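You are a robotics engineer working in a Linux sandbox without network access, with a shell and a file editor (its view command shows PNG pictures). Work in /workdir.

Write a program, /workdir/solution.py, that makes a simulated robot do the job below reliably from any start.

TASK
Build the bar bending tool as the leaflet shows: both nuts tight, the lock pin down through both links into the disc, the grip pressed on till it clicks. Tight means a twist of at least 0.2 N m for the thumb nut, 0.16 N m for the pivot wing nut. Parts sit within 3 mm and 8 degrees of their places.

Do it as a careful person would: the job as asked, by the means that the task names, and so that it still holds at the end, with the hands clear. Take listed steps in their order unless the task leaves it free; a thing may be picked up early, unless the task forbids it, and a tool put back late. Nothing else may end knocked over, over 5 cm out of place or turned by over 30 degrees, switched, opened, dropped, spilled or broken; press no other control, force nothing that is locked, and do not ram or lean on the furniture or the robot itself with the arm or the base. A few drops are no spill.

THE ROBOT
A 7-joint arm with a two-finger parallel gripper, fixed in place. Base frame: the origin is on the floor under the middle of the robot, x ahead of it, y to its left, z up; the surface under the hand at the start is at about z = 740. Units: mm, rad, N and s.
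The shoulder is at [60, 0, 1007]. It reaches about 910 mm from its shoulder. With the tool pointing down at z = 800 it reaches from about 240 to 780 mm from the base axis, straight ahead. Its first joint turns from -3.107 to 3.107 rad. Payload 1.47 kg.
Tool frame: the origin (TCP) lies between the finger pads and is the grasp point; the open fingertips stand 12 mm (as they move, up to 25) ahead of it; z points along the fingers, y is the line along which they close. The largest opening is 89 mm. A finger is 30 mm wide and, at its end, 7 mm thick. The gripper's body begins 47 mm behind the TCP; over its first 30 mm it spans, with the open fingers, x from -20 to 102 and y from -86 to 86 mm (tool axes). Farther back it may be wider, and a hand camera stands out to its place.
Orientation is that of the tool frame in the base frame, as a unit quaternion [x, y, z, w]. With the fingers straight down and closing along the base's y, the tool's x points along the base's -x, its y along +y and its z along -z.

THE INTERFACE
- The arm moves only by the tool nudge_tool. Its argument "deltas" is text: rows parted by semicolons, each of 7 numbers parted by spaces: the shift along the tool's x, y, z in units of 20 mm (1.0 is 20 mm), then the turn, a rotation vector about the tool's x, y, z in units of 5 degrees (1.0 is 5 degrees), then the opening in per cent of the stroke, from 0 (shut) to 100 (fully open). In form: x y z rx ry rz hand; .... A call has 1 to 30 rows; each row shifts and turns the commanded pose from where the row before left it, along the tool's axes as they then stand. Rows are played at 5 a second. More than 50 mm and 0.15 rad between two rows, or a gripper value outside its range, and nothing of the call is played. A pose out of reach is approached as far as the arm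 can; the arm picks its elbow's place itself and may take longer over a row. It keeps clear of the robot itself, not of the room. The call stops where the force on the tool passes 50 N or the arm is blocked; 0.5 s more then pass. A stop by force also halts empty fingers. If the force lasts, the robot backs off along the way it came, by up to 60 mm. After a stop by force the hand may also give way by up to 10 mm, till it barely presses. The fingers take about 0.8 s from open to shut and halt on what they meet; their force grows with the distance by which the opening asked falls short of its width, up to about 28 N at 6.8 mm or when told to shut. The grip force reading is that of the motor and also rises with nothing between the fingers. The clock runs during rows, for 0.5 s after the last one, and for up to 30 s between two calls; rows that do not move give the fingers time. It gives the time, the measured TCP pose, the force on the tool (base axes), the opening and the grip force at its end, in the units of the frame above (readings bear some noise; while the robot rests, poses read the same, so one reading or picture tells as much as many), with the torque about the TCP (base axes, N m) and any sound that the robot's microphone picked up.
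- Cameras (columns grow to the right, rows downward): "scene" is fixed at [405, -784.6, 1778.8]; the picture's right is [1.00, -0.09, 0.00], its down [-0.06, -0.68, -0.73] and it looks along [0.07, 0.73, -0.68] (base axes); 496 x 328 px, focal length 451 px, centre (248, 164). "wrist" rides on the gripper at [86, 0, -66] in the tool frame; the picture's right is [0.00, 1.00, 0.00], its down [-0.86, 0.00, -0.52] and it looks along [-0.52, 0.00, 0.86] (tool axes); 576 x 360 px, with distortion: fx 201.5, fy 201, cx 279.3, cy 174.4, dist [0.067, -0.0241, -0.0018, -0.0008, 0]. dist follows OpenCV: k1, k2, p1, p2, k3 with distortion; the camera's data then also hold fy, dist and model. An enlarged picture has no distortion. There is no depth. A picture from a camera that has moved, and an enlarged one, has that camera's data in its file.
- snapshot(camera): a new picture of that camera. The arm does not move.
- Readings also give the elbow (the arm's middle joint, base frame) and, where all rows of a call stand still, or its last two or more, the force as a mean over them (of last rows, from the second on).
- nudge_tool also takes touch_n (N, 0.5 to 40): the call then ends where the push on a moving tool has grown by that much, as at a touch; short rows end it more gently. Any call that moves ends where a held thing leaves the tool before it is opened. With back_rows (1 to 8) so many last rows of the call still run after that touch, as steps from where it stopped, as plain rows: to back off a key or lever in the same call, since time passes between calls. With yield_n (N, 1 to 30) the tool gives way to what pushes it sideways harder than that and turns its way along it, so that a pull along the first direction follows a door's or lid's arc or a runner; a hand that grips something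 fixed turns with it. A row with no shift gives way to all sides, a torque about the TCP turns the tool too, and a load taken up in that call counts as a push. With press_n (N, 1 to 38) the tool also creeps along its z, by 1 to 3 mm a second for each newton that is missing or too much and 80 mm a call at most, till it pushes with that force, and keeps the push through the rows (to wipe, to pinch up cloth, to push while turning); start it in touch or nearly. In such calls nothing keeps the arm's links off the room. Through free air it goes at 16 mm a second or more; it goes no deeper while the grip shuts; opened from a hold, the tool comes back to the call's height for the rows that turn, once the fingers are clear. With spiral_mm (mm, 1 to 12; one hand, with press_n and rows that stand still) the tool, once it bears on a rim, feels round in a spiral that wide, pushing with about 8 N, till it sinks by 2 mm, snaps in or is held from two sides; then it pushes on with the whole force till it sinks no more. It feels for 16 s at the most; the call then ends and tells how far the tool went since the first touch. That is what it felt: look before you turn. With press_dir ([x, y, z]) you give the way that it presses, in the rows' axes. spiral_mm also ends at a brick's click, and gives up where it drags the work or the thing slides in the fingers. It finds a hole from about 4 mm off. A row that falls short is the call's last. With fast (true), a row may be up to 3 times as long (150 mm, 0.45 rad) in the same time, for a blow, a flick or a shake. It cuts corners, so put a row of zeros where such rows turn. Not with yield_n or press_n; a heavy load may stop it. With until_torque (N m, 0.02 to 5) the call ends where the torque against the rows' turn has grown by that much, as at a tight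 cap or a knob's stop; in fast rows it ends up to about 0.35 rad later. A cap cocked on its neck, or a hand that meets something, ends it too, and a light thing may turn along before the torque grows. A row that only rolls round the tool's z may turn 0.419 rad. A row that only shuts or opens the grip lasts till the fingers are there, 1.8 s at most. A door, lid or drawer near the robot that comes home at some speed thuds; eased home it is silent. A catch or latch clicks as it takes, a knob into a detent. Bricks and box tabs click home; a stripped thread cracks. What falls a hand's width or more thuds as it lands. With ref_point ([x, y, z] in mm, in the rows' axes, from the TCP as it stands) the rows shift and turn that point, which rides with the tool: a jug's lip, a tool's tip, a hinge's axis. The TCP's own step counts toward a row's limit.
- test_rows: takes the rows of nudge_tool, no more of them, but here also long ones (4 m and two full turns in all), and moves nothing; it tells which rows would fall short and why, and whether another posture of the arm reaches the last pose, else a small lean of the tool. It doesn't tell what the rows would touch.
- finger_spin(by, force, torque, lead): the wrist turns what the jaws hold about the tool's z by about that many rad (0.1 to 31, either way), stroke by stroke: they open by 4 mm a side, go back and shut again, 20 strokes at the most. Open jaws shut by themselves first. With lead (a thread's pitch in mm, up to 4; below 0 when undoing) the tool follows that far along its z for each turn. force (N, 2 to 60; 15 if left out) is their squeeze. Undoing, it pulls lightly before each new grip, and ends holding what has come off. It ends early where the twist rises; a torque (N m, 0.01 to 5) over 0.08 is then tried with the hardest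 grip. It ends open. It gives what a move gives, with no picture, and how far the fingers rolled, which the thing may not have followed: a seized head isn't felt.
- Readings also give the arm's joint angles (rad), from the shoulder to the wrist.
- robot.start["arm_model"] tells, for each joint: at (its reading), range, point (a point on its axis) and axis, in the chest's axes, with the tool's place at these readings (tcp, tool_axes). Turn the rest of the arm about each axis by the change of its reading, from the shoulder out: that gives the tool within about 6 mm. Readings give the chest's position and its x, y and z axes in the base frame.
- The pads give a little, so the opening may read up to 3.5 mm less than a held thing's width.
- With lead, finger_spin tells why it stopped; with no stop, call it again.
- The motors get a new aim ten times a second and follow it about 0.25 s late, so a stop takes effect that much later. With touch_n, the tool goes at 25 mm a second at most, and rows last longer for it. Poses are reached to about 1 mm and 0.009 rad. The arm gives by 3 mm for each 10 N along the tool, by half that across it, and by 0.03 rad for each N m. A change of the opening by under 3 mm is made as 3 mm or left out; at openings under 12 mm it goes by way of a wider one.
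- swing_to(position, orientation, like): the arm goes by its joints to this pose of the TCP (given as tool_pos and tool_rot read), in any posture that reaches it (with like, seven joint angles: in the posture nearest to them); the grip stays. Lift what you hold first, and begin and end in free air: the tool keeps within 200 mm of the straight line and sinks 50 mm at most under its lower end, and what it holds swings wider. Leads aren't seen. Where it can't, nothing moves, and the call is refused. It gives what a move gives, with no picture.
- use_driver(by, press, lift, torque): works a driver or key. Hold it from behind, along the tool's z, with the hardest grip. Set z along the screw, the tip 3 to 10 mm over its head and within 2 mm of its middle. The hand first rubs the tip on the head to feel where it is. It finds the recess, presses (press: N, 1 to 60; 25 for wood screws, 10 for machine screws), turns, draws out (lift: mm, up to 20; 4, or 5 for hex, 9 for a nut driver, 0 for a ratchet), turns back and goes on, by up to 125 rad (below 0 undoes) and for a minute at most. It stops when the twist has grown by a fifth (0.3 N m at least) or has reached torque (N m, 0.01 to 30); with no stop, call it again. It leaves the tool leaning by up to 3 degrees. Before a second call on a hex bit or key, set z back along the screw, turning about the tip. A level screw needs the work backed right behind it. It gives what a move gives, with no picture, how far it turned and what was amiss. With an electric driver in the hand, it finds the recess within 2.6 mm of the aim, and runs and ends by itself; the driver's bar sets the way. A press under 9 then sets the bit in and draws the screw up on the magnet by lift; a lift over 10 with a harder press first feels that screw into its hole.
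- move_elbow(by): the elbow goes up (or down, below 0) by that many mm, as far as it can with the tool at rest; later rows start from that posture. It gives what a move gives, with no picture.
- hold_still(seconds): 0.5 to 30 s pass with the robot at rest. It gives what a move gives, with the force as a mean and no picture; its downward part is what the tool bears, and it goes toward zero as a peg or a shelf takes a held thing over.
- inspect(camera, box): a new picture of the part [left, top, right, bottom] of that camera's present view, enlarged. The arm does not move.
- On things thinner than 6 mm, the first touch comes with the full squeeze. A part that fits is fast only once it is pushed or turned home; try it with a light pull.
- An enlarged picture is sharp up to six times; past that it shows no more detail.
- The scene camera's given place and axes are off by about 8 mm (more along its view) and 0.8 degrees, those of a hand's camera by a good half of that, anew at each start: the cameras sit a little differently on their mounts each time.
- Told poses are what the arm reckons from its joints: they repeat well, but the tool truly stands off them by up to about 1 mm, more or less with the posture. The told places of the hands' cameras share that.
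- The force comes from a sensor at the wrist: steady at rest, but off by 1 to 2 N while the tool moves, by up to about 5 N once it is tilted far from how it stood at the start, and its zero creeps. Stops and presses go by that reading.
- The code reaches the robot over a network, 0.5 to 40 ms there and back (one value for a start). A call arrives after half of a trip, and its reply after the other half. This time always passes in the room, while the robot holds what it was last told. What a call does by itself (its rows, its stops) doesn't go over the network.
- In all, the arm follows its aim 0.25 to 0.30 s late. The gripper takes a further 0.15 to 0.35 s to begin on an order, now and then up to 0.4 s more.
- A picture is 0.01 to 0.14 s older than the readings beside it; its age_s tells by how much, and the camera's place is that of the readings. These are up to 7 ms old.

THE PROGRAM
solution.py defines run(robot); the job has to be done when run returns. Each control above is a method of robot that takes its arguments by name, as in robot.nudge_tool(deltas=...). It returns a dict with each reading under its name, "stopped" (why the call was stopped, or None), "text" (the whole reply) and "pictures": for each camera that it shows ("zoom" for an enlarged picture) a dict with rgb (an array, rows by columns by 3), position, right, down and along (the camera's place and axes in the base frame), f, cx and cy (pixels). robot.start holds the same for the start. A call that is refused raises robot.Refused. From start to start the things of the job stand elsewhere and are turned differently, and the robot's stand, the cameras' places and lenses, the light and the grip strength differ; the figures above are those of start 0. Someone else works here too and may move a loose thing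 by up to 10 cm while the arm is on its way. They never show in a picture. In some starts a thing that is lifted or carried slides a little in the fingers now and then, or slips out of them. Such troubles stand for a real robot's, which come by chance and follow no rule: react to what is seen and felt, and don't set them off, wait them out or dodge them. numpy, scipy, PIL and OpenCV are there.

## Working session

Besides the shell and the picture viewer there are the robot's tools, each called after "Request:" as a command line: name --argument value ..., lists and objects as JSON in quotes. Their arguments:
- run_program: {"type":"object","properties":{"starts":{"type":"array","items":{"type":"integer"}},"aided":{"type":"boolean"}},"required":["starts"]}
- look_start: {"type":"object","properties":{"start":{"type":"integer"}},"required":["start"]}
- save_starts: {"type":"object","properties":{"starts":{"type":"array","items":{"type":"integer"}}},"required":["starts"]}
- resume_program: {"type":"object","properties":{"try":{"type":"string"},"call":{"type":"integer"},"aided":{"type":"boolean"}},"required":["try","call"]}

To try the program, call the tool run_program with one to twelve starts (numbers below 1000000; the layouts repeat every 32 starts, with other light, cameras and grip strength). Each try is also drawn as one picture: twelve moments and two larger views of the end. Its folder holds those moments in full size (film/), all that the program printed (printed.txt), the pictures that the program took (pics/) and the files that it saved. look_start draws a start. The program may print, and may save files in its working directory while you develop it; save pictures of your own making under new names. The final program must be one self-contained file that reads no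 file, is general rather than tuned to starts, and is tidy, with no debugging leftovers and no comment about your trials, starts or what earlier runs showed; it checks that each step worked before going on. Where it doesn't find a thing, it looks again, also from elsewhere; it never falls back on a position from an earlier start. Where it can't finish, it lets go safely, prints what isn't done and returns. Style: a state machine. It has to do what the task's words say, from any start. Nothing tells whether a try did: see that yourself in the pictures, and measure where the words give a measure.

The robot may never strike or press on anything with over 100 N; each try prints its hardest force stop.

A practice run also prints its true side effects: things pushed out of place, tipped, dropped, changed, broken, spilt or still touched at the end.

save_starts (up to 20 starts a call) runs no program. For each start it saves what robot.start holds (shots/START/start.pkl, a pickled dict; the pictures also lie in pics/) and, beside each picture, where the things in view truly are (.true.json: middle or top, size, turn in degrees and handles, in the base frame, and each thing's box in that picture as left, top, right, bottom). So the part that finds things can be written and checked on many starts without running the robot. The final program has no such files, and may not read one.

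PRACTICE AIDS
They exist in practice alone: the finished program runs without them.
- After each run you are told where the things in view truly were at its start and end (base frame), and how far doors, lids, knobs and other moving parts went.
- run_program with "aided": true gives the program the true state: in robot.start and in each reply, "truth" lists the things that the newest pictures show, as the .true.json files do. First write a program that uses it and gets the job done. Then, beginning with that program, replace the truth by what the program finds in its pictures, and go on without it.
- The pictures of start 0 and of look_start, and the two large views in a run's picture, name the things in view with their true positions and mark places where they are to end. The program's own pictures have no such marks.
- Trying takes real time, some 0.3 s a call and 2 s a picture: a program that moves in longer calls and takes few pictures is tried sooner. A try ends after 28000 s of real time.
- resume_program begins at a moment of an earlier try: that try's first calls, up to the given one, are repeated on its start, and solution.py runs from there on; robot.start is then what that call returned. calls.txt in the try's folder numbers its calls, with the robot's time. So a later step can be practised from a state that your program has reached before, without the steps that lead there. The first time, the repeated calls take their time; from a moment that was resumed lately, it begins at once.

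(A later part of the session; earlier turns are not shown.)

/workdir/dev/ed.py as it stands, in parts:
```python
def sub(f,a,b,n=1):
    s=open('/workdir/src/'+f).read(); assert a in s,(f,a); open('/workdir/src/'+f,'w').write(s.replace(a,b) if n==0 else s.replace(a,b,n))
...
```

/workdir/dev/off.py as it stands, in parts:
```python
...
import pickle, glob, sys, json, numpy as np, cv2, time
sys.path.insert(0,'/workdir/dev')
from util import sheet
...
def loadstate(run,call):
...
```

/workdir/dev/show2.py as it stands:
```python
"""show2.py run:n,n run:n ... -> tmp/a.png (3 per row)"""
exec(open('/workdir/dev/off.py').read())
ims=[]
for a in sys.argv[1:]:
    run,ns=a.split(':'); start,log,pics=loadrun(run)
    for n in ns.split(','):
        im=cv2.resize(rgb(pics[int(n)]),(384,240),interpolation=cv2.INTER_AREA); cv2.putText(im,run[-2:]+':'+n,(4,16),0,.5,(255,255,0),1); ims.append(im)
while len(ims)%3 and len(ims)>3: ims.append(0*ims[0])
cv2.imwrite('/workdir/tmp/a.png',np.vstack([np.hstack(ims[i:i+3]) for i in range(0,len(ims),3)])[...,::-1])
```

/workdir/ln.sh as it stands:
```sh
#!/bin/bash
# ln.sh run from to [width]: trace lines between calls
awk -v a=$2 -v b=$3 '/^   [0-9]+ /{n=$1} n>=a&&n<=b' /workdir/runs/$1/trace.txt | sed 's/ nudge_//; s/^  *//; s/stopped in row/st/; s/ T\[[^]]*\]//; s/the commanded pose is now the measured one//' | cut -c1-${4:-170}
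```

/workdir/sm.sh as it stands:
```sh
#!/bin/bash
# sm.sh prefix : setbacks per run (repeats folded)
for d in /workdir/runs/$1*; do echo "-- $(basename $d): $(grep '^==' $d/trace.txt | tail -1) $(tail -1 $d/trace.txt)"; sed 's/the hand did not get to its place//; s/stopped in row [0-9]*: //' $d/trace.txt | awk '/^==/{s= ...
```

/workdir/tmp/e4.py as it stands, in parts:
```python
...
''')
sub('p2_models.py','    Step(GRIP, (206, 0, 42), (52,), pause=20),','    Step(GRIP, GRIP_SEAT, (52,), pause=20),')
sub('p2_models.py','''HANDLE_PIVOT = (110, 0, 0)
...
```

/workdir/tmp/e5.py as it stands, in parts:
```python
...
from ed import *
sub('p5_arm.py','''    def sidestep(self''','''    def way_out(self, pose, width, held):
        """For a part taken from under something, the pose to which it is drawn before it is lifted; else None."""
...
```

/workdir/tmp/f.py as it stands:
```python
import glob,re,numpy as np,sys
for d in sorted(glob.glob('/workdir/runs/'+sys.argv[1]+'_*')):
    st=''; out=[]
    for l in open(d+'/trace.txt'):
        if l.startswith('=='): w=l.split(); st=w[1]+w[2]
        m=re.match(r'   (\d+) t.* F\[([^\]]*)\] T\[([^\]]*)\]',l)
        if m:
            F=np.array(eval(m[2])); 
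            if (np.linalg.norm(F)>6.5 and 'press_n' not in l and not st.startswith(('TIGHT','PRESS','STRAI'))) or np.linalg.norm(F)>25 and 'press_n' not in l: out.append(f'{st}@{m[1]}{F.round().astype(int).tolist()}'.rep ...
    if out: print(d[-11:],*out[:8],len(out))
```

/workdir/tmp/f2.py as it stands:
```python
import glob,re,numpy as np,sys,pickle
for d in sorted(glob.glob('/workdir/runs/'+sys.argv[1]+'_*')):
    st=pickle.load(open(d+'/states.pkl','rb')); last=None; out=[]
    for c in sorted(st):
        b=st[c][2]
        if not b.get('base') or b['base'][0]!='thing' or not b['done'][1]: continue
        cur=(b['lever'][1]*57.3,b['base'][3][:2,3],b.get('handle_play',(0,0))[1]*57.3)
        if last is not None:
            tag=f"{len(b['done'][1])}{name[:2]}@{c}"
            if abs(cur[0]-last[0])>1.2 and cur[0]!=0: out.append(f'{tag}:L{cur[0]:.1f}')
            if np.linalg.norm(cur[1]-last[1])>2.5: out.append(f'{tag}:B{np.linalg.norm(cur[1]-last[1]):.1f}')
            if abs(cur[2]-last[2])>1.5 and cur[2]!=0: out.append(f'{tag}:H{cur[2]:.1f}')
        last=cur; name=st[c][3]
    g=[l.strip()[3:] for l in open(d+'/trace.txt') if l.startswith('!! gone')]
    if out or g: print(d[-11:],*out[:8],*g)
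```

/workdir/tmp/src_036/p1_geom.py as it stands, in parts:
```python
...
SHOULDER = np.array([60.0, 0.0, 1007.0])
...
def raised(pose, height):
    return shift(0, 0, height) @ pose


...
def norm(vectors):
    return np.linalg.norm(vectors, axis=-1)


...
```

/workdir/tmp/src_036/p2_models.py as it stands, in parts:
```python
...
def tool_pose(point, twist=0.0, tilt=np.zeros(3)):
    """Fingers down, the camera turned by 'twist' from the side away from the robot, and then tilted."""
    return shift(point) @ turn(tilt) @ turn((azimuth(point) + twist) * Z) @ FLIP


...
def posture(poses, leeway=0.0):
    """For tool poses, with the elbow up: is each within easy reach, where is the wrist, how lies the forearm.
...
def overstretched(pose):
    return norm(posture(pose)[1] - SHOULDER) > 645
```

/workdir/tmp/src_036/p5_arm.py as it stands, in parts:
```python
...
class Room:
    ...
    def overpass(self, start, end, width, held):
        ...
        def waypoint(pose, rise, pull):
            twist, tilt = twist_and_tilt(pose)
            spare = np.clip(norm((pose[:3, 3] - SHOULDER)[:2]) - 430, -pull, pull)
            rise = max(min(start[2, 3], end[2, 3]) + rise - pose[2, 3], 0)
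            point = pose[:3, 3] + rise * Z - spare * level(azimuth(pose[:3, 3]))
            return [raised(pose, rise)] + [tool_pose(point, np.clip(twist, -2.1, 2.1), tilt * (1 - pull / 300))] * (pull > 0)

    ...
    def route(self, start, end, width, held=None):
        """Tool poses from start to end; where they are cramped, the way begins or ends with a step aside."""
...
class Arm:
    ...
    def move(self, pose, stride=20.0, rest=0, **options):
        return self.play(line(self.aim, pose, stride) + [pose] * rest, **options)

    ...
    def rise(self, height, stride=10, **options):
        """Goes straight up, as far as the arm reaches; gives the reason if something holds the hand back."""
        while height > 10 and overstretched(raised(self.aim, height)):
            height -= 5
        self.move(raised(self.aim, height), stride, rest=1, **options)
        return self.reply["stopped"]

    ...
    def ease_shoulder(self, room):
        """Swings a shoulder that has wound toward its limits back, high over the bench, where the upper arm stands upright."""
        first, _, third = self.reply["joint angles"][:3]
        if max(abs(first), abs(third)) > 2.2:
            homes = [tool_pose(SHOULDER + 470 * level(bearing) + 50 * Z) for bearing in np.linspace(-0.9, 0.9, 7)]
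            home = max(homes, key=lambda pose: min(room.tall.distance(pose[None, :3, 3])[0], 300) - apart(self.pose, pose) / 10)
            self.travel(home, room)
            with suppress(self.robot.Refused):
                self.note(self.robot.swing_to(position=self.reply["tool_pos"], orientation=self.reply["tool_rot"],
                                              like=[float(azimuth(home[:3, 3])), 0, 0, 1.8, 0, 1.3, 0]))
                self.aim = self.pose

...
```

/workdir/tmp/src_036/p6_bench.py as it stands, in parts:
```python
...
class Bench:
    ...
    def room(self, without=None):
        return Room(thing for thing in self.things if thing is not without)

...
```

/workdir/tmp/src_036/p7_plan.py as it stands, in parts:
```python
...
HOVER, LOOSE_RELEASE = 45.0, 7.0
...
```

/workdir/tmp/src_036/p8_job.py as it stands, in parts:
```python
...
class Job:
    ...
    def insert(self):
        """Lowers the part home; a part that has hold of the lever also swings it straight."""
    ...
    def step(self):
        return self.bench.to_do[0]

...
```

Request:
run_program --starts '[81,82,83,84,96,98,100,102,103,106,109,111]' --aided true

```text
start 81: the program ran to its end; ended at 1175 s after 663 calls; force stops 0; side effects: none; picture: runs/036_start81/film.png
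truly, at the start (base frame, mm): bender base middle [420.0, 285.0, 783.0], turned -48.0 degrees; anvil block middle [160.0, 523.0, 751.0], turned 164.0 degrees; plain stop pin middle [199.0, 626.0, 771.0], turned -46.0 degrees; plain stop pin middle [226.0, 597.0, 771.0], turned -46.0 degrees; stop roller middle [87.0, 421.0, 753.0], turned 108.0 degrees; stop roller middle [78.0, 504.0, 753.0], turned 64.0 degrees; lever link middle [623.0, 149.0, 744.0], turned 1.0 degrees; lever link middle [374.0, 152.0, 744.0], turned -49.0 degrees; large former middle [225.0, 452.0, 752.0], turned -117.0 degrees; shouldered pin middle [250.0, 509.0, 760.0], turned 98.0 degrees; shouldered pin middle [277.0, 395.0, 760.0], turned -32.0 degrees; shouldered pin middle [136.0, 455.0, 760.0], turned 88.0 degrees; pressure roller middle [166.0, 373.0, 752.0], turned -41.0 degrees; lever handle middle [398.0, 51.0, 771.0], turned 130.0 degrees; thrust washer middle [56.0, 568.0, 744.0], turned 122.0 degrees; lock pin middle [268.0, 255.0, 747.0], turned 5.0 degrees
truly, at the end (base frame, mm): bender base middle [420.0, 285.0, 783.0], turned -48.0 degrees; anvil block middle [340.0, 299.0, 775.0], turned 132.0 degrees; plain stop pin middle [382.0, 266.0, 775.0], turned -79.0 degrees; plain stop pin middle [388.0, 382.0, 775.0], turned -62.0 degrees; stop roller middle [382.0, 266.0, 777.0], turned -10.0 degrees; stop roller middle [388.0, 383.0, 777.0], turned 19.0 degrees; lever link middle [427.0, 278.0, 768.0], turned -48.0 degrees; lever link middle [427.0, 278.0, 800.0], turned -48.0 degrees; large former middle [385.0, 325.0, 784.0], turned -151.0 degrees; shouldered pin middle [450.0, 252.0, 784.0], turned 78.0 degrees; shouldered pin middle [416.0, 291.0, 784.0], turned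 -140.0 degrees; shouldered pin middle [469.0, 232.0, 784.0], turned 96.0 degrees; pressure roller middle [416.0, 291.0, 784.0], turned -128.0 degrees; lever handle middle [487.0, 211.0, 803.0], turned -49.0 degrees; thrust washer middle [385.0, 324.0, 808.0], turned 163.0 degrees; lock pin middle [429.0, 275.0, 787.0], turned -149.0 degrees
The bending tool is built.

start 82: the program ran to its end; ended at 1053 s after 599 calls; force stops 0; side effects: none; picture: runs/036_start82/film.png
truly, at the start (base frame, mm): bender base middle [484.0, 8.0, 783.0], turned -89.0 degrees; anvil block middle [354.0, -91.0, 751.0], turned -46.0 degrees; plain stop pin middle [585.0, 385.0, 771.0], turned -90.0 degrees; plain stop pin middle [585.0, 345.0, 771.0], turned -90.0 degrees; stop roller middle [426.0, 202.0, 753.0], turned -80.0 degrees; stop roller middle [553.0, 450.0, 753.0], turned 56.0 degrees; lever link middle [569.0, -331.0, 744.0], turned -68.0 degrees; lever link middle [483.0, -365.0, 744.0], turned -88.0 degrees; large former middle [660.0, 256.0, 752.0], turned 100.0 degrees; shouldered pin middle [756.0, 284.0, 760.0], turned 25.0 degrees; shouldered pin middle [644.0, 389.0, 760.0], turned 105.0 degrees; shouldered pin middle [721.0, 299.0, 760.0], turned -173.0 degrees; pressure roller middle [497.0, 369.0, 752.0], turned -8.0 degrees; lever handle middle [484.0, -215.0, 771.0], turned -178.0 degrees; thrust washer middle [478.0, 430.0, 744.0], turned -171.0 degrees; lock pin middle [348.0, 20.0, 747.0], turned -111.0 degrees
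truly, at the end (base frame, mm): bender base middle [484.0, 8.0, 783.0], turned -89.0 degrees; anvil block middle [433.0, 71.0, 775.0], turned 91.0 degrees; plain stop pin middle [444.0, 19.0, 775.0], turned -120.0 degrees; plain stop pin middle [523.0, 102.0, 775.0], turned -119.0 degrees; stop roller middle [523.0, 103.0, 777.0], turned -96.0 degrees; stop roller middle [443.0, 19.0, 777.0], turned -62.0 degrees; lever link middle [484.0, -1.0, 800.0], turned -89.0 degrees; lever link middle [485.0, -2.0, 768.0], turned -89.0 degrees; large former middle [483.0, 61.0, 784.0], turned 56.0 degrees; shouldered pin middle [486.0, -63.0, 784.0], turned -123.0 degrees; shouldered pin middle [484.0, 16.0, 784.0], turned 167.0 degrees; shouldered pin middle [485.0, -36.0, 784.0], turned 143.0 degrees; pressure roller middle [484.0, 16.0, 784.0], turned -112.0 degrees; lever handle middle [487.0, -91.0, 803.0], turned -88.0 degrees; thrust washer middle [483.0, 61.0, 808.0], turned -126.0 degrees; lock pin middle [484.0, -5.0, 787.0], turned 125.0 degrees
The bending tool is built.

start 83: the program ran to its end; ended at 1029 s after 597 calls; force stops 0; side effects: none; picture: runs/036_start83/film.png
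truly, at the start (base frame, mm): bender base middle [497.0, 257.0, 783.0], turned -43.0 degrees; anvil block middle [309.0, 176.0, 751.0], turned 75.0 degrees; plain stop pin middle [255.0, 560.0, 771.0], turned -43.0 degrees; plain stop pin middle [284.0, 533.0, 771.0], turned -43.0 degrees; stop roller middle [312.0, 313.0, 753.0], turned 48.0 degrees; stop roller middle [232.0, 402.0, 753.0], turned -32.0 degrees; lever link middle [820.0, 125.0, 744.0], turned -139.0 degrees; lever link middle [820.0, -9.0, 744.0], turned 47.0 degrees; large former middle [77.0, 417.0, 752.0], turned -67.0 degrees; shouldered pin middle [159.0, 373.0, 760.0], turned 19.0 degrees; shouldered pin middle [369.0, 370.0, 760.0], turned -75.0 degrees; shouldered pin middle [212.0, 438.0, 760.0], turned 44.0 degrees; pressure roller middle [486.0, 62.0, 752.0], turned 111.0 degrees; lever handle middle [640.0, 83.0, 771.0], turned -65.0 degrees; thrust washer middle [315.0, 384.0, 744.0], turned 160.0 degrees; lock pin middle [400.0, 546.0, 747.0], turned 25.0 degrees
truly, at the end (base frame, mm): bender base middle [497.0, 257.0, 783.0], turned -43.0 degrees; anvil block middle [416.0, 265.0, 775.0], turned -43.0 degrees; plain stop pin middle [461.0, 235.0, 775.0], turned -73.0 degrees; plain stop pin middle [457.0, 351.0, 775.0], turned -59.0 degrees; stop roller middle [457.0, 351.0, 777.0], turned 50.0 degrees; stop roller middle [461.0, 236.0, 777.0], turned -150.0 degrees; lever link middle [504.0, 251.0, 768.0], turned -43.0 degrees; lever link middle [504.0, 251.0, 800.0], turned -43.0 degrees; large former middle [459.0, 293.0, 784.0], turned -126.0 degrees; shouldered pin middle [492.0, 262.0, 784.0], turned -99.0 degrees; shouldered pin middle [549.0, 208.0, 784.0], turned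 -165.0 degrees; shouldered pin middle [529.0, 227.0, 784.0], turned 0.0 degrees; pressure roller middle [492.0, 262.0, 784.0], turned 83.0 degrees; lever handle middle [569.0, 189.0, 803.0], turned -43.0 degrees; thrust washer middle [459.0, 293.0, 808.0], turned 58.0 degrees; lock pin middle [507.0, 248.0, 787.0], turned 65.0 degrees
The bending tool is built.

start 84: the program ran to its end; ended at 976 s after 558 calls; force stops 0; side effects: none; picture: runs/036_start84/film.png
truly, at the start (base frame, mm): bender base middle [513.0, -181.0, 783.0], turned -104.0 degrees; anvil block middle [363.0, -183.0, 751.0], turned 93.0 degrees; plain stop pin middle [585.0, 235.0, 771.0], turned -90.0 degrees; plain stop pin middle [585.0, 195.0, 771.0], turned -90.0 degrees; stop roller middle [321.0, 101.0, 753.0], turned 1.0 degrees; stop roller middle [639.0, 202.0, 753.0], turned -120.0 degrees; lever link middle [624.0, -460.0, 744.0], turned 5.0 degrees; lever link middle [333.0, -407.0, 744.0], turned 93.0 degrees; large former middle [752.0, 145.0, 752.0], turned 29.0 degrees; shouldered pin middle [392.0, 104.0, 760.0], turned 179.0 degrees; shouldered pin middle [378.0, -119.0, 760.0], turned 46.0 degrees; shouldered pin middle [509.0, 52.0, 760.0], turned -6.0 degrees; pressure roller middle [448.0, 129.0, 752.0], turned -117.0 degrees; lever handle middle [470.0, -482.0, 771.0], turned 113.0 degrees; thrust washer middle [387.0, 288.0, 744.0], turned -64.0 degrees; lock pin middle [653.0, 120.0, 747.0], turned -93.0 degrees
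truly, at the end (base frame, mm): bender base middle [513.0, -181.0, 783.0], turned -104.0 degrees; anvil block middle [481.0, -106.0, 775.0], turned -104.0 degrees; plain stop pin middle [476.0, -160.0, 775.0], turned -135.0 degrees; plain stop pin middle [576.0, -100.0, 775.0], turned -119.0 degrees; stop roller middle [477.0, -160.0, 777.0], turned -104.0 degrees; stop roller middle [576.0, -100.0, 777.0], turned -148.0 degrees; lever link middle [511.0, -190.0, 800.0], turned -104.0 degrees; lever link middle [511.0, -190.0, 768.0], turned -104.0 degrees; large former middle [526.0, -129.0, 784.0], turned -45.0 degrees; shouldered pin middle [515.0, -174.0, 784.0], turned 61.0 degrees; shouldered pin middle [503.0, -223.0, 784.0], turned 33.0 degrees; shouldered pin middle [496.0, -251.0, 784.0], turned -111.0 degrees; pressure roller middle [515.0, -174.0, 784.0], turned 153.0 degrees; lever handle middle [490.0, -277.0, 803.0], turned -104.0 degrees; thrust washer middle [526.0, -130.0, 808.0], turned -123.0 degrees; lock pin middle [510.0, -194.0, 787.0], turned 117.0 degrees
The bending tool is built.

start 96: the program ran to its end; ended at 991 s after 585 calls; force stops 0; side effects: none; picture: runs/036_start96/film.png
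truly, at the start (base frame, mm): bender base middle [526.0, 288.0, 783.0], turned -50.0 degrees; anvil block middle [207.0, 369.0, 751.0], turned 20.0 degrees; plain stop pin middle [305.0, 621.0, 771.0], turned -48.0 degrees; plain stop pin middle [331.0, 592.0, 771.0], turned -48.0 degrees; stop roller middle [285.0, 479.0, 753.0], turned 144.0 degrees; stop roller middle [176.0, 533.0, 753.0], turned 84.0 degrees; lever link middle [809.0, 171.0, 744.0], turned 53.0 degrees; lever link middle [779.0, -13.0, 744.0], turned -107.0 degrees; large former middle [421.0, 637.0, 752.0], turned -112.0 degrees; shouldered pin middle [229.0, 575.0, 760.0], turned -14.0 degrees; shouldered pin middle [387.0, 415.0, 760.0], turned -135.0 degrees; shouldered pin middle [149.0, 409.0, 760.0], turned -132.0 degrees; pressure roller middle [322.0, 220.0, 752.0], turned -47.0 degrees; lever handle middle [633.0, 98.0, 771.0], turned -162.0 degrees; thrust washer middle [268.0, 680.0, 744.0], turned 25.0 degrees; lock pin middle [345.0, 444.0, 747.0], turned 151.0 degrees
truly, at the end (base frame, mm): bender base middle [526.0, 288.0, 783.0], turned -50.0 degrees; anvil block middle [446.0, 305.0, 775.0], turned -50.0 degrees; plain stop pin middle [487.0, 270.0, 775.0], turned -80.0 degrees; plain stop pin middle [497.0, 385.0, 775.0], turned -64.0 degrees; stop roller middle [488.0, 270.0, 777.0], turned 49.0 degrees; stop roller middle [497.0, 385.0, 777.0], turned 50.0 degrees; lever link middle [533.0, 280.0, 800.0], turned -50.0 degrees; lever link middle [533.0, 280.0, 768.0], turned -50.0 degrees; large former middle [493.0, 328.0, 784.0], turned 153.0 degrees; shouldered pin middle [522.0, 293.0, 784.0], turned -139.0 degrees; shouldered pin middle [573.0, 233.0, 784.0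], turned 130.0 degrees; shouldered pin middle [555.0, 254.0, 784.0], turned 179.0 degrees; pressure roller middle [521.0, 293.0, 784.0], turned -112.0 degrees; lever handle middle [590.0, 212.0, 803.0], turned -50.0 degrees; thrust washer middle [493.0, 328.0, 808.0], turned -100.0 degrees; lock pin middle [535.0, 277.0, 787.0], turned 149.0 degrees
The bending tool is built.

start 98: the program ran to its end; ended at 957 s after 544 calls; force stops 0; side effects: none; picture: runs/036_start98/film.png
truly, at the start (base frame, mm): bender base middle [420.0, 284.0, 783.0], turned -43.0 degrees; anvil block middle [37.0, 523.0, 751.0], turned -39.0 degrees; plain stop pin middle [133.0, 575.0, 771.0], turned -51.0 degrees; plain stop pin middle [159.0, 544.0, 771.0], turned -51.0 degrees; stop roller middle [161.0, 440.0, 753.0], turned -94.0 degrees; stop roller middle [235.0, 739.0, 753.0], turned -161.0 degrees; lever link middle [793.0, 146.0, 744.0], turned 80.0 degrees; lever link middle [549.0, 14.0, 744.0], turned -94.0 degrees; large former middle [95.0, 410.0, 752.0], turned -160.0 degrees; shouldered pin middle [41.0, 436.0, 760.0], turned 153.0 degrees; shouldered pin middle [208.0, 403.0, 760.0], turned -87.0 degrees; shouldered pin middle [389.0, 484.0, 760.0], turned 16.0 degrees; pressure roller middle [242.0, 660.0, 752.0], turned -8.0 degrees; lever handle middle [704.0, 234.0, 771.0], turned -159.0 degrees; thrust washer middle [211.0, 343.0, 744.0], turned 59.0 degrees; lock pin middle [227.0, 561.0, 747.0], turned -127.0 degrees
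truly, at the end (base frame, mm): bender base middle [420.0, 284.0, 783.0], turned -43.0 degrees; anvil block middle [339.0, 291.0, 775.0], turned 137.0 degrees; plain stop pin middle [379.0, 377.0, 775.0], turned -103.0 degrees; plain stop pin middle [384.0, 262.0, 775.0], turned -88.0 degrees; stop roller middle [380.0, 377.0, 777.0], turned -122.0 degrees; stop roller middle [384.0, 262.0, 777.0], turned 110.0 degrees; lever link middle [427.0, 277.0, 800.0], turned -43.0 degrees; lever link middle [427.0, 278.0, 768.0], turned -42.0 degrees; large former middle [382.0, 319.0, 784.0], turned 172.0 degrees; shouldered pin middle [415.0, 289.0, 784.0], turned 21.0 degrees; shouldered pin middle [452.0, 254.0, 784.0], turned -129.0 degrees; shouldered pin middle [473.0, 235.0, 784.0], turned -145.0 degrees; pressure roller middle [415.0, 289.0, 784.0], turned -96.0 degrees; lever handle middle [492.0, 216.0, 803.0], turned -44.0 degrees; thrust washer middle [381.0, 320.0, 808.0], turned 45.0 degrees; lock pin middle [430.0, 275.0, 787.0], turned 178.0 degrees
The bending tool is built.

start 100: the program ran to its end; ended at 1156 s after 637 calls; force stops 0; side effects: none; picture: runs/036_start100/film.png
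truly, at the start (base frame, mm): bender base middle [520.0, 88.0, 783.0], turned -90.0 degrees; anvil block middle [426.0, 351.0, 751.0], turned -157.0 degrees; plain stop pin middle [585.0, 485.0, 771.0], turned -90.0 degrees; plain stop pin middle [585.0, 445.0, 771.0], turned -90.0 degrees; stop roller middle [374.0, 54.0, 753.0], turned -138.0 degrees; stop roller middle [324.0, 520.0, 753.0], turned -90.0 degrees; lever link middle [529.0, -122.0, 744.0], turned -172.0 degrees; lever link middle [399.0, -234.0, 744.0], turned -74.0 degrees; large former middle [350.0, 247.0, 752.0], turned -59.0 degrees; shouldered pin middle [346.0, 372.0, 760.0], turned -42.0 degrees; shouldered pin middle [434.0, 410.0, 760.0], turned 21.0 degrees; shouldered pin middle [714.0, 325.0, 760.0], turned 47.0 degrees; pressure roller middle [508.0, 365.0, 752.0], turned 172.0 degrees; lever handle middle [527.0, -230.0, 771.0], turned -23.0 degrees; thrust washer middle [339.0, 471.0, 744.0], turned 136.0 degrees; lock pin middle [694.0, 479.0, 747.0], turned -150.0 degrees
truly, at the end (base frame, mm): bender base middle [520.0, 87.0, 783.0], turned -90.0 degrees; anvil block middle [470.0, 152.0, 775.0], turned -90.0 degrees; plain stop pin middle [478.0, 99.0, 775.0], turned -35.0 degrees; plain stop pin middle [561.0, 181.0, 775.0], turned -134.0 degrees; stop roller middle [561.0, 180.0, 777.0], turned -142.0 degrees; stop roller middle [478.0, 99.0, 777.0], turned 134.0 degrees; lever link middle [520.0, 78.0, 768.0], turned -90.0 degrees; lever link middle [519.0, 78.0, 800.0], turned -90.0 degrees; large former middle [520.0, 140.0, 784.0], turned -89.0 degrees; shouldered pin middle [519.0, 44.0, 784.0], turned -82.0 degrees; shouldered pin middle [520.0, 95.0, 784.0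], turned 65.0 degrees; shouldered pin middle [520.0, 16.0, 784.0], turned 138.0 degrees; pressure roller middle [520.0, 95.0, 784.0], turned -143.0 degrees; lever handle middle [520.0, -11.0, 803.0], turned -90.0 degrees; thrust washer middle [520.0, 140.0, 808.0], turned 166.0 degrees; lock pin middle [519.0, 74.0, 787.0], turned 29.0 degrees
The bending tool is built.

start 102: the program ran to its end; ended at 1212 s after 685 calls; force stops 0; side effects: none; picture: runs/036_start102/film.png
truly, at the start (base frame, mm): bender base middle [631.0, 202.0, 783.0], turned -49.0 degrees; anvil block middle [353.0, 258.0, 751.0], turned -64.0 degrees; plain stop pin middle [354.0, 544.0, 771.0], turned -45.0 degrees; plain stop pin middle [382.0, 516.0, 771.0], turned -45.0 degrees; stop roller middle [417.0, 290.0, 753.0], turned 88.0 degrees; stop roller middle [317.0, 338.0, 753.0], turned 119.0 degrees; lever link middle [791.0, -48.0, 744.0], turned 132.0 degrees; lever link middle [900.0, 135.0, 744.0], turned 89.0 degrees; large former middle [382.0, 173.0, 752.0], turned 61.0 degrees; shouldered pin middle [422.0, 608.0, 760.0], turned -159.0 degrees; shouldered pin middle [303.0, 388.0, 760.0], turned -114.0 degrees; shouldered pin middle [225.0, 462.0, 760.0], turned 63.0 degrees; pressure roller middle [467.0, 645.0, 752.0], turned -78.0 degrees; lever handle middle [629.0, -32.0, 771.0], turned -173.0 degrees; thrust washer middle [478.0, 542.0, 744.0], turned -62.0 degrees; lock pin middle [438.0, 107.0, 747.0], turned -13.0 degrees
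truly, at the end (base frame, mm): bender base middle [631.0, 202.0, 783.0], turned -49.0 degrees; anvil block middle [551.0, 218.0, 775.0], turned 132.0 degrees; plain stop pin middle [600.0, 299.0, 775.0], turned -93.0 degrees; plain stop pin middle [593.0, 184.0, 775.0], turned -61.0 degrees; stop roller middle [600.0, 299.0, 777.0], turned 40.0 degrees; stop roller middle [592.0, 184.0, 777.0], turned 24.0 degrees; lever link middle [638.0, 195.0, 768.0], turned -48.0 degrees; lever link middle [638.0, 195.0, 800.0], turned -49.0 degrees; large former middle [597.0, 241.0, 784.0], turned 43.0 degrees; shouldered pin middle [627.0, 208.0, 784.0], turned 94.0 degrees; shouldered pin middle [661.0, 169.0, 784.0], turned -162.0 degrees; shouldered pin middle [679.0, 148.0, 784.0], turned -60.0 degrees; pressure roller middle [627.0, 208.0, 784.0], turned 145.0 degrees; lever handle middle [697.0, 128.0, 803.0], turned -48.0 degrees; thrust washer middle [597.0, 241.0, 808.0], turned -126.0 degrees; lock pin middle [640.0, 192.0, 787.0], turned 158.0 degrees
The bending tool is built.

start 103: the program ran to its end; ended at 1189 s after 675 calls; force stops 0; side effects: none; picture: runs/036_start103/film.png
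truly, at the start (base frame, mm): bender base middle [401.0, 356.0, 783.0], turned -50.0 degrees; anvil block middle [-13.0, 569.0, 751.0], turned 59.0 degrees; plain stop pin middle [153.0, 670.0, 771.0], turned -49.0 degrees; plain stop pin middle [179.0, 640.0, 771.0], turned -49.0 degrees; stop roller middle [85.0, 432.0, 753.0], turned 99.0 degrees; stop roller middle [189.0, 295.0, 753.0], turned -121.0 degrees; lever link middle [556.0, 172.0, 744.0], turned 9.0 degrees; lever link middle [347.0, 164.0, 744.0], turned 157.0 degrees; large former middle [260.0, 737.0, 752.0], turned -17.0 degrees; shouldered pin middle [60.0, 634.0, 760.0], turned -108.0 degrees; shouldered pin middle [224.0, 264.0, 760.0], turned -168.0 degrees; shouldered pin middle [91.0, 531.0, 760.0], turned -122.0 degrees; pressure roller middle [296.0, 273.0, 752.0], turned -12.0 degrees; lever handle middle [479.0, 39.0, 771.0], turned -29.0 degrees; thrust washer middle [99.0, 702.0, 744.0], turned 12.0 degrees; lock pin middle [249.0, 340.0, 747.0], turned -107.0 degrees
truly, at the end (base frame, mm): bender base middle [401.0, 356.0, 783.0], turned -50.0 degrees; anvil block middle [321.0, 373.0, 775.0], turned 131.0 degrees; plain stop pin middle [371.0, 453.0, 775.0], turned -93.0 degrees; plain stop pin middle [362.0, 338.0, 775.0], turned -95.0 degrees; stop roller middle [371.0, 453.0, 777.0], turned 64.0 degrees; stop roller middle [362.0, 338.0, 777.0], turned 144.0 degrees; lever link middle [406.0, 348.0, 800.0], turned -50.0 degrees; lever link middle [407.0, 348.0, 768.0], turned -50.0 degrees; large former middle [367.0, 396.0, 784.0], turned -82.0 degrees; shouldered pin middle [396.0, 361.0, 784.0], turned -68.0 degrees; shouldered pin middle [429.0, 322.0, 784.0],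 turned 171.0 degrees; shouldered pin middle [447.0, 301.0, 784.0], turned 97.0 degrees; pressure roller middle [395.0, 362.0, 784.0], turned -77.0 degrees; lever handle middle [465.0, 281.0, 803.0], turned -49.0 degrees; thrust washer middle [367.0, 396.0, 808.0], turned 37.0 degrees; lock pin middle [409.0, 346.0, 787.0], turned 164.0 degrees
The bending tool is built.

start 106: the program ran to its end; ended at 1251 s after 702 calls; force stops 0; side effects: none; picture: runs/036_start106/film.png
truly, at the start (base frame, mm): bender base middle [447.0, 288.0, 783.0], turned -45.0 degrees; anvil block middle [359.0, 184.0, 751.0], turned 0.0 degrees; plain stop pin middle [219.0, 593.0, 771.0], turned -44.0 degrees; plain stop pin middle [248.0, 565.0, 771.0], turned -44.0 degrees; stop roller middle [402.0, 50.0, 753.0], turned -6.0 degrees; stop roller middle [94.0, 540.0, 753.0], turned -45.0 degrees; lever link middle [734.0, 45.0, 744.0], turned 54.0 degrees; lever link middle [569.0, -21.0, 744.0], turned 132.0 degrees; large former middle [275.0, 399.0, 752.0], turned 148.0 degrees; shouldered pin middle [214.0, 345.0, 760.0], turned -159.0 degrees; shouldered pin middle [382.0, 648.0, 760.0], turned -100.0 degrees; shouldered pin middle [148.0, 579.0, 760.0], turned 79.0 degrees; pressure roller middle [284.0, 243.0, 752.0], turned 35.0 degrees; lever handle middle [550.0, 139.0, 771.0], turned -128.0 degrees; thrust washer middle [167.0, 373.0, 744.0], turned -114.0 degrees; lock pin middle [354.0, 565.0, 747.0], turned 107.0 degrees
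truly, at the end (base frame, mm): bender base middle [447.0, 288.0, 783.0], turned -45.0 degrees; anvil block middle [366.0, 298.0, 775.0], turned -45.0 degrees; plain stop pin middle [410.0, 268.0, 775.0], turned -75.0 degrees; plain stop pin middle [410.0, 383.0, 775.0], turned -60.0 degrees; stop roller middle [410.0, 383.0, 777.0], turned 23.0 degrees; stop roller middle [410.0, 268.0, 777.0], turned -165.0 degrees; lever link middle [454.0, 282.0, 768.0], turned -45.0 degrees; lever link middle [454.0, 281.0, 800.0], turned -45.0 degrees; large former middle [410.0, 325.0, 784.0], turned 163.0 degrees; shouldered pin middle [442.0, 294.0, 784.0], turned 100.0 degrees; shouldered pin middle [498.0, 238.0, 784.0], turned 110.0 degrees; shouldered pin middle [478.0, 257.0, 784.0], turned 38.0 degrees; pressure roller middle [442.0, 294.0, 784.0], turned -25.0 degrees; lever handle middle [517.0, 218.0, 803.0], turned -46.0 degrees; thrust washer middle [410.0, 325.0, 808.0], turned 137.0 degrees; lock pin middle [457.0, 279.0, 787.0], turned 155.0 degrees
The bending tool is built.

start 109: the program ran to its end; ended at 1052 s after 598 calls; force stops 0; side effects: none; picture: runs/036_start109/film.png
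truly, at the start (base frame, mm): bender base middle [483.0, -193.0, 783.0], turned -91.0 degrees; anvil block middle [315.0, -202.0, 751.0], turned 5.0 degrees; plain stop pin middle [535.0, 185.0, 771.0], turned -90.0 degrees; plain stop pin middle [535.0, 145.0, 771.0], turned -90.0 degrees; stop roller middle [595.0, 24.0, 753.0], turned 81.0 degrees; stop roller middle [285.0, -20.0, 753.0], turned 43.0 degrees; lever link middle [417.0, -413.0, 744.0], turned -34.0 degrees; lever link middle [283.0, -606.0, 744.0], turned 94.0 degrees; large former middle [284.0, 169.0, 752.0], turned 167.0 degrees; shouldered pin middle [307.0, 244.0, 760.0], turned -40.0 degrees; shouldered pin middle [291.0, 98.0, 760.0], turned 53.0 degrees; shouldered pin middle [399.0, 186.0, 760.0], turned 108.0 degrees; pressure roller middle [434.0, 125.0, 752.0], turned 3.0 degrees; lever handle middle [515.0, -582.0, 771.0], turned -93.0 degrees; thrust washer middle [626.0, 104.0, 744.0], turned -164.0 degrees; lock pin middle [366.0, -18.0, 747.0], turned -109.0 degrees
truly, at the end (base frame, mm): bender base middle [483.0, -193.0, 783.0], turned -91.0 degrees; anvil block middle [434.0, -128.0, 775.0], turned -92.0 degrees; plain stop pin middle [442.0, -181.0, 775.0], turned -106.0 degrees; plain stop pin middle [526.0, -101.0, 775.0], turned -136.0 degrees; stop roller middle [442.0, -181.0, 777.0], turned 19.0 degrees; stop roller middle [526.0, -101.0, 777.0], turned -4.0 degrees; lever link middle [482.0, -203.0, 768.0], turned -92.0 degrees; lever link middle [482.0, -203.0, 800.0], turned -91.0 degrees; large former middle [484.0, -141.0, 784.0], turned 120.0 degrees; shouldered pin middle [481.0, -265.0, 784.0], turned -69.0 degrees; shouldered pin middle [481.0, -238.0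, 784.0], turned 48.0 degrees; pressure roller middle [482.0, -186.0, 784.0], turned -74.0 degrees; lever handle middle [480.0, -293.0, 803.0], turned -92.0 degrees; thrust washer middle [484.0, -141.0, 808.0], turned 89.0 degrees; lock pin middle [482.0, -207.0, 787.0], turned 93.0 degrees; small former middle [535.0, -264.0, 760.0], turned 44.0 degrees
The bending tool is built.

start 111: the program ran to its end; ended at 1098 s after 604 calls; force stops 0; side effects: none; picture: runs/036_start111/film.png
truly, at the start (base frame, mm): bender base middle [249.0, -409.0, 783.0], turned -133.0 degrees; anvil block middle [350.0, -231.0, 751.0], turned 161.0 degrees; plain stop pin middle [612.0, -175.0, 771.0], turned -141.0 degrees; plain stop pin middle [581.0, -200.0, 771.0], turned -141.0 degrees; stop roller middle [383.0, -152.0, 753.0], turned 10.0 degrees; stop roller middle [687.0, -327.0, 753.0], turned -116.0 degrees; lever link middle [67.0, -766.0, 744.0], turned 91.0 degrees; lever link middle [147.0, -674.0, 744.0], turned 126.0 degrees; large former middle [459.0, -136.0, 752.0], turned 40.0 degrees; shouldered pin middle [514.0, -66.0, 760.0], turned 124.0 degrees; shouldered pin middle [558.0, -357.0, 760.0], turned -99.0 degrees; shouldered pin middle [359.0, -88.0, 760.0], turned -77.0 degrees; pressure roller middle [623.0, -378.0, 752.0], turned 167.0 degrees; lever handle middle [-27.0, -549.0, 771.0], turned -120.0 degrees; thrust washer middle [222.0, -234.0, 744.0], turned 120.0 degrees; lock pin middle [114.0, -346.0, 747.0], turned 89.0 degrees
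truly, at the end (base frame, mm): bender base middle [249.0, -409.0, 783.0], turned -133.0 degrees; anvil block middle [256.0, -328.0, 775.0], turned 48.0 degrees; plain stop pin middle [226.0, -372.0, 775.0], turned -165.0 degrees; plain stop pin middle [342.0, -368.0, 775.0], turned -163.0 degrees; stop roller middle [342.0, -368.0, 777.0], turned -18.0 degrees; stop roller middle [226.0, -372.0, 777.0], turned 35.0 degrees; lever link middle [242.0, -416.0, 800.0], turned -133.0 degrees; lever link middle [243.0, -416.0, 768.0], turned -132.0 degrees; large former middle [285.0, -370.0, 784.0], turned -2.0 degrees; shouldered pin middle [219.0, -441.0, 784.0], turned 66.0 degrees; shouldered pin middle [201.0, -462.0, 784.0], turned 113.0 degrees; pressure roller middle [254.0, -403.0, 784.0], turned -10.0 degrees; lever handle middle [182.0, -482.0, 803.0], turned -133.0 degrees; thrust washer middle [285.0, -370.0, 808.0], turned 47.0 degrees; lock pin middle [240.0, -418.0, 787.0], turned 156.0 degrees; small former middle [241.0, -496.0, 760.0], turned -85.0 degrees
The bending tool is built.
```

```bash
cd /workdir; ./sm.sh 036 6 | sed 's/real.*//' ; python3 tmp/f.py 036; python3 tmp/f2.py 036; for r in 109 111; do awk '/^   [0-9]+ pic/{p=$3} /^== (CHECK 15|ALIGN 18|FINISH)/{printf "%s%s:%s ",$2,$3,p}' runs/036_start$r/trace.txt; echo; done
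```

```text
-- 036_start100: == FINISH 20 @636 
   2 @110 TAKE the anvil block is not where it was
   5 @206 CHOOSE a second look does not show the plain stop pin @211
-- 036_start102: == FINISH 20 @684 
-- 036_start103: == FINISH 20 @674 
   3 @135 TAKE the thumb nut is not where it was
   17 @500 ALIGN  (the held thing left the tool; the commanded pose is now the measured one)
-- 036_start106: == FINISH 20 @701 
   1 @89 TAKE the small former slipped out of the fingers
   3 @140 TAKE the thumb nut slipped out of the fingers @171
   16 @475 TAKE the thrust washer slipped out of the fingers
   19 @663 PUT_ASIDE  (the held thing left the tool; the commanded pose is now the measured one)
-- 036_start109: == FINISH 20 @597 
   17 @425 CHOOSE  (out of reach)
-- 036_start111: == FINISH 20 @603 
   15 @407 ALIGN there is no clear way for the hand
-- 036_start81: == FINISH 20 @662 
   8 @275 ALIGN  (the held thing left the tool; the commanded pose is now the measured one) @346 @400
   18 @581 TAKE the lock pin slipped out of the fingers
-- 036_start82: == FINISH 20 @598 
-- 036_start83: == FINISH 20 @596 
-- 036_start84: == FINISH 20 @557 
-- 036_start96: == FINISH 20 @584 
   1 @87 TAKE the small former is not where it was
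-- 036_start98: == FINISH 20 @543 
036_start84 16AL@410:H1.9
036_start98 16AL@415:H1.8
CHECK15:147 ALIGN18:171 FINISH20:183 
CHECK15:147 ALIGN18:170 FINISH20:188 
```

```bash
cd /workdir && python3 dev/show2.py 036_start109:149,173,174 036_start111:149,172,173; ./ln.sh 036_start109 423 430 260; ./ln.sh 036_start111 403 410 150
```

```text
423 t736.4 n1  p[483.2,-142.5,831.1] F[-0.8,-0.2,0.6] w34.4/0.0 j7 0.981 
424 t738.5 n8  p[483.3,-142.7,890.8] F[-0.9,-0.6,0.4] w34.4/0.1 j7 1.201 
== CHECK 16 thrust washer @424
425 pic 155
check 0.82 [ 0.26  0.12 -0.48] 0.00
== CHOOSE 17 wing nut @425
426 t741.5 n17  p[425.5,-489.6,905.7] F[-0.9,-0.9,0.6] w0.0/22.5 j7 -0.401 out of reach,approached as far as the arm can: row 12 (row 12: joint 1 at its end (1 is at the shoulder); short by 18.0 mm and 0.017 rad)
427 t742.4 move_e n1 {by: 150} p[425.1,-489.3,905.7] F[-0.9,-0.8,0.5] w0.0/22.9 j7 -0.4 out of reach,approached as far as the arm can: row 1
!! CHOOSE the hand did not get to its place (out of reach)
== RECOVER 17 wing nut @427
428 t743.8 n4  p[425.2,-489.1,930.7] F[-0.9,-0.7,0.3] w0.0/23.3 j7 -0.389 
== REVIEW 17 wing nut @428
429 t744.7 move_e n1 {by: 150} p[425.1,-488.8,930.2] F[-1.0,-0.5,0.6] w0.0/22.9 j7 -0.382 out of reach,approached as far as the arm can: row 1
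430 t746.8 n8  p[352.4,-368.0,1056.7] F[-1.0,-0.3,0.6] w0.0/22.3 j7 -0.611 
403 pic 144
hover 0.90 [0.06 0.02 0.  ]
404 t697.6 n15 {touch_n: 5} p[67.1,-712.3,766.6] F[0.5,-0.3,0.2] w38.1/0.0 j7 0.026 
405 t698.7 n1  p[67.3,-712.3,765.5] F[0.5,0.2,0.2] w28.1/28.3 j7 0.026 
406 t700.6 n6  p[66.8,-711.5,810.7] F[0.4,-0.1,-2.0] w28.1/27.5 j7 0.021 
407 pic 145
in hand 0.76 [-0.23 -0.45  0.07] [0.01 0.14 0.06]
== ALIGN 15 lever link @407
!! ALIGN there is no clear way for the hand
== RECOVER 15 lever link @407
408 t707.0 n13 {touch_n: 20} p[66.6,-712.4,866.5] F[0.7,-0.2,-2.3] w28.1/27.9 j7 0.016 
== ALIGN 15 lever link @408
409 t713.3 n24  p[207.7,-455.4,866.0] F[0.6,0.1,-2.1] w28.1/27.9 j7 -1.981 
410 t714.2 n2  p[207.9,-456.0,861.0] F[0.7,-0.4,-2.1] w28.1/28.0 j7 -1.974 
```

View /workdir/tmp/a.png

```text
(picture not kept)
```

```bash
cd /workdir && cat > tmp/e7.py <<'E'
import sys; sys.path.insert(0,'/workdir/dev')
from ed import *
sub('p2_models.py','''    return norm(posture(pose)[1] - SHOULDER) > 645
''','''    return norm(posture(pose)[1] - SHOULDER) > 645


def raised_within_reach(pose, height):
    while height > 10 and overstretched(raised(pose, height)):
        height -= 5
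    return raised(pose, height)
''')
sub('p5_arm.py','''        while height > 10 and overstretched(raised(self.aim, height)):
            height -= 5
        self.move(raised(self.aim, height), stride, rest=1, **options)''','''        self.move(raised_within_reach(self.aim, height), stride, rest=1, **options)''')
sub('p5_arm.py','''            return [raised(pose, rise)] + [tool_pose(point, np.clip(twist, -2.1, 2.1), tilt * (1 - pull / 300))] * (pull > 0)''','''            drawn_in = tool_pose(point, np.clip(twist, -2.1, 2.1), tilt * (1 - pull / 300))
            return [raised_within_reach(pose, rise)] + [drawn_in] * (pull > 0)''')
sub('p5_arm.py','if max(abs(first), abs(third)) > 2.2:','if abs(first) > 2.2 or abs(third) > 1.5:')
E
python3 tmp/e7.py; ./mk.sh; cat > tmp/r.py <<'E'
exec(open('/workdir/dev/off.py').read())
for run,call in (('036_start111',407),('035_start79',455),('033_start79',408)):
    j=loadstate(run,call); t=time.time()
    w=j.bench.room().route(j.arm.aim,raised(j.seated_tool,max(j.step.entries[0]+14,HOVER)),j.arm.width,j.held)
    print(run,len(w),[p[:3,3].round().tolist() for p in w[1::6]],round(time.time()-t,2))
E
python3 tmp/r.py; grep -h -A1 "swing_" runs/03[56]*/trace.txt | grep swing_ | sed -E 's/\{.*\}//' | cut -c1-140; ./ev.sh 036_start81 268 410 60 | cut -c1-700
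```

```text
036_start111 28 [[67.0, -712.0, 866.0], [100.0, -632.0, 870.0], [139.0, -537.0, 875.0], [179.0, -441.0, 880.0], [207.0, -456.0, 881.0]] 0.13
035_start79 28 [[66.0, -711.0, 866.0], [99.0, -632.0, 870.0], [138.0, -537.0, 875.0], [178.0, -441.0, 880.0], [205.0, -455.0, 881.0]] 0.12
033_start79 28 [[66.0, -711.0, 871.0], [99.0, -632.0, 874.0], [138.0, -537.0, 877.0], [178.0, -441.0, 880.0], [205.0, -455.0, 881.0]] 0.12
   302 t521.9 swing_ n1  p[509.2,138.2,1057.3] F[-0.3,-0.2,0.2] T[0.05,-0.03,-0.01] w0.0/22.7 j7 -0.009 
   672 t1185.6 swing_ n1  p[507.8,139.1,1057.1] F[-0.2,-0.1,-0.4] T[0.05,-0.01,0.0] w0.0/22.7 j7 -0.002 
   432 t750.6 swing_ n1  p[352.9,-367.8,1057.1] F[-0.8,-0.4,0.4] T[0.06,-0.13,0.01] w0.0/22.4 j7 0.003 
   368 t617.7 swing_ n1  p[448.8,265.7,1058.0] F[0.4,0.7,0.0] T[-0.11,0.05,0.02] w0.0/22.9 j7 0.009 
   286 t486.7 swing_ n1  p[509.2,138.2,1057.3] F[0.2,0.2,0.0] T[-0.05,0.03,0.01] w0.0/22.3 j7 -0.003 
p96 seen [622 149 744] [lever link/1/0 0.84, lever link/1/0 ;p96 second 0.84;p96 plan True 2.22 [70 0 26.14] [ 0 0 -1];TAKE@269;p97 hover 0.86 [ 0.26 -0.11 0 ];p98 in hand 0.81 [-0.46 0.25 0.69] [-0.05 -0.07 -0.1 ];ALIGN@275;p98 !! ALIGN the hand did not get to its place (stopped in r
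RECOVER@276;REVIEW@277;SEARCH@279;p101 seen [623 152 744] [lever link/1/0 0.89, lever link/1/0
CHOOSE@282;p102 seen [623 152 744] [lever link/1/0 0.86, lever link/1/0;p102 second 0.86;p102 plan True 2.22 [70 0 26.14] [ 0 0 -1];TAKE@284;p103 hover 0.85 [-0.13 -0.18 0 ];p104 in hand 0.80 [-0.02 0.86 0.38] [-0.03 -0.11 0.03];ALIGN@290;p105 in hand 0.76 [ 0.1 -0.41 -0.02] [0.01 0.12 0 ];INSERT@295;p106 insert 0 [ 0.16 0.13 -0.16];CHECK@299;p107 check 0.86 [ 0.35 0.34 -0.63] 0.31
CHOOSE@302;p109 seen [225 452 752] [large former/1/0 0.78, square forme;p109 second 0.78;p109 plan True 0.55 [ 0 0 -1.89] [-0 0 1];TAKE@304;p110 hover 0.76 [0.24 0.09 0 ];p111 in hand 0.77 [-0.41 0.62 -0.32] [ 0.02 -0.03 0 ];ALIGN@310;p112 in hand 0.75 [ 0.34 0.04 -0.16] [-0.03 0.03 -0 ];INSERT@315;p113 insert 0 [0.33 0.17 0.37];CHECK@318;p114 check 0.75 [0.52 0.07 0.14] -0.00
CHOOSE@319;p115 seen [277 394 760] [shouldered pin/1/0 0.86, shouldered;p115 second 0.86;p115 plan True 0.73 [ 0 0 36.22] [ 0 0 -1];TAKE@321;p116 hover 0.87 [-0.13 -0.13 0 ];p117 in hand 0.78 [-0.1 0.77 -0.26] [ 0.09 0.21 -0 ];ALIGN@327;p118 in hand 0.70 [ 0.67 -0.68 0.46] [0.07 0.1 0 ];INSERT@332;p119 insert 0 [0.09 0.44 0.09];CHECK@335;p120 check 0.88 [0.24 0.16 0.05] 0.00
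CHOOSE@338;p122 seen [136 454 760] [shouldered pin/1/0 0.85, plain stop;p122 second 0.85;p122 plan True 0.49 [ 0 0 36.22] [ 0 0 -1];TAKE@340;p123 hover 0.87 [0.02 0.34 0 ];p124 in hand 0.75 [-0.37 0.37 0.06] [-0.06 -0.11 0 ];ALIGN@346;p124 !! ALIGN the hand did not get to its place (stopped in 
RECOVER@347;REVIEW@348;SEARCH@350;p127 seen [260 392 747] [shouldered pin/0/132 0.43, wing nut
CHOOSE@353;p128 seen [250 508 760] [shouldered pin/1/0 0.83, shouldered;p128 second 0.83;p128 plan True 0.49 [ 0 0 36.22] [ 0 0 -1];TAKE@355;p129 hover 0.88 [-0.02 -0.03 0 ];p130 in hand 0.74 [ 0.01 0.23 -0.12] [-0.07 0.06 0 ];ALIGN@361;p131 in hand 0.75 [ 0.46 -0.11 0.13] [-0.05 0.1 0 ];INSERT@366;p132 insert 0 [ 0.16 0.36 -0.12];CHECK@369;p133 check 0.90 [ 0.16 0.42 -0.26] -0.00
CHOOSE@372;p135 seen [260 392 747] [shouldered pin/0/131 0.39, wing nut;p135 made out shouldered pin 0.67 [258.58 390.86 747.61] [-1;p135 second 0.67;p135 plan True 10.75 [-18.93 0 40.04] [ 0.5 0 -0.87];TAKE@374;p136 hover 0.74 [-0.24 0.01 0 ];p137 in hand 0.70 [-0.39 0.55 0.29] [ 0.1 0.38 -0.1 ];ALIGN@381;p138 in hand 0.72 [ 0.12 0.04 -0.73] [ 0.05 -0.08 -0.03];INSERT@386;p139 insert 0 [ 0.75 -0.03 0.44];CHECK@389;p140 check 0.77 [ 0.15 -0.11 -0.23] -0.00
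CHOOSE@392;p142 seen [166 371 752] [pressure roller/1/0 0.81, pressure ;p142 second 0.81;p142 plan True 1.58 [-6 0 26.66] [ 0 0 -1];TAKE@394;p143 hover 0.84 [0.12 0.39 0 ];p144 in hand 0.82 [ 0.5 1.11 -0.64] [ 0.04 -0.36 -0.04];ALIGN@400;p144 !! ALIGN the hand did not get to its place (stopped in 
RECOVER@401;REVIEW@402;SEARCH@404;p147 seen [203 353 752] [pressure roller/1/0 0.71, thrust wa
CHOOSE@407;p148 seen [204 352 752] [pressure roller/1/0 0.75, thrust wa;p148 second 0.75;p148 plan True 1.58 [-6 0 26.66] [ 0 0 -1];TAKE@409;
```

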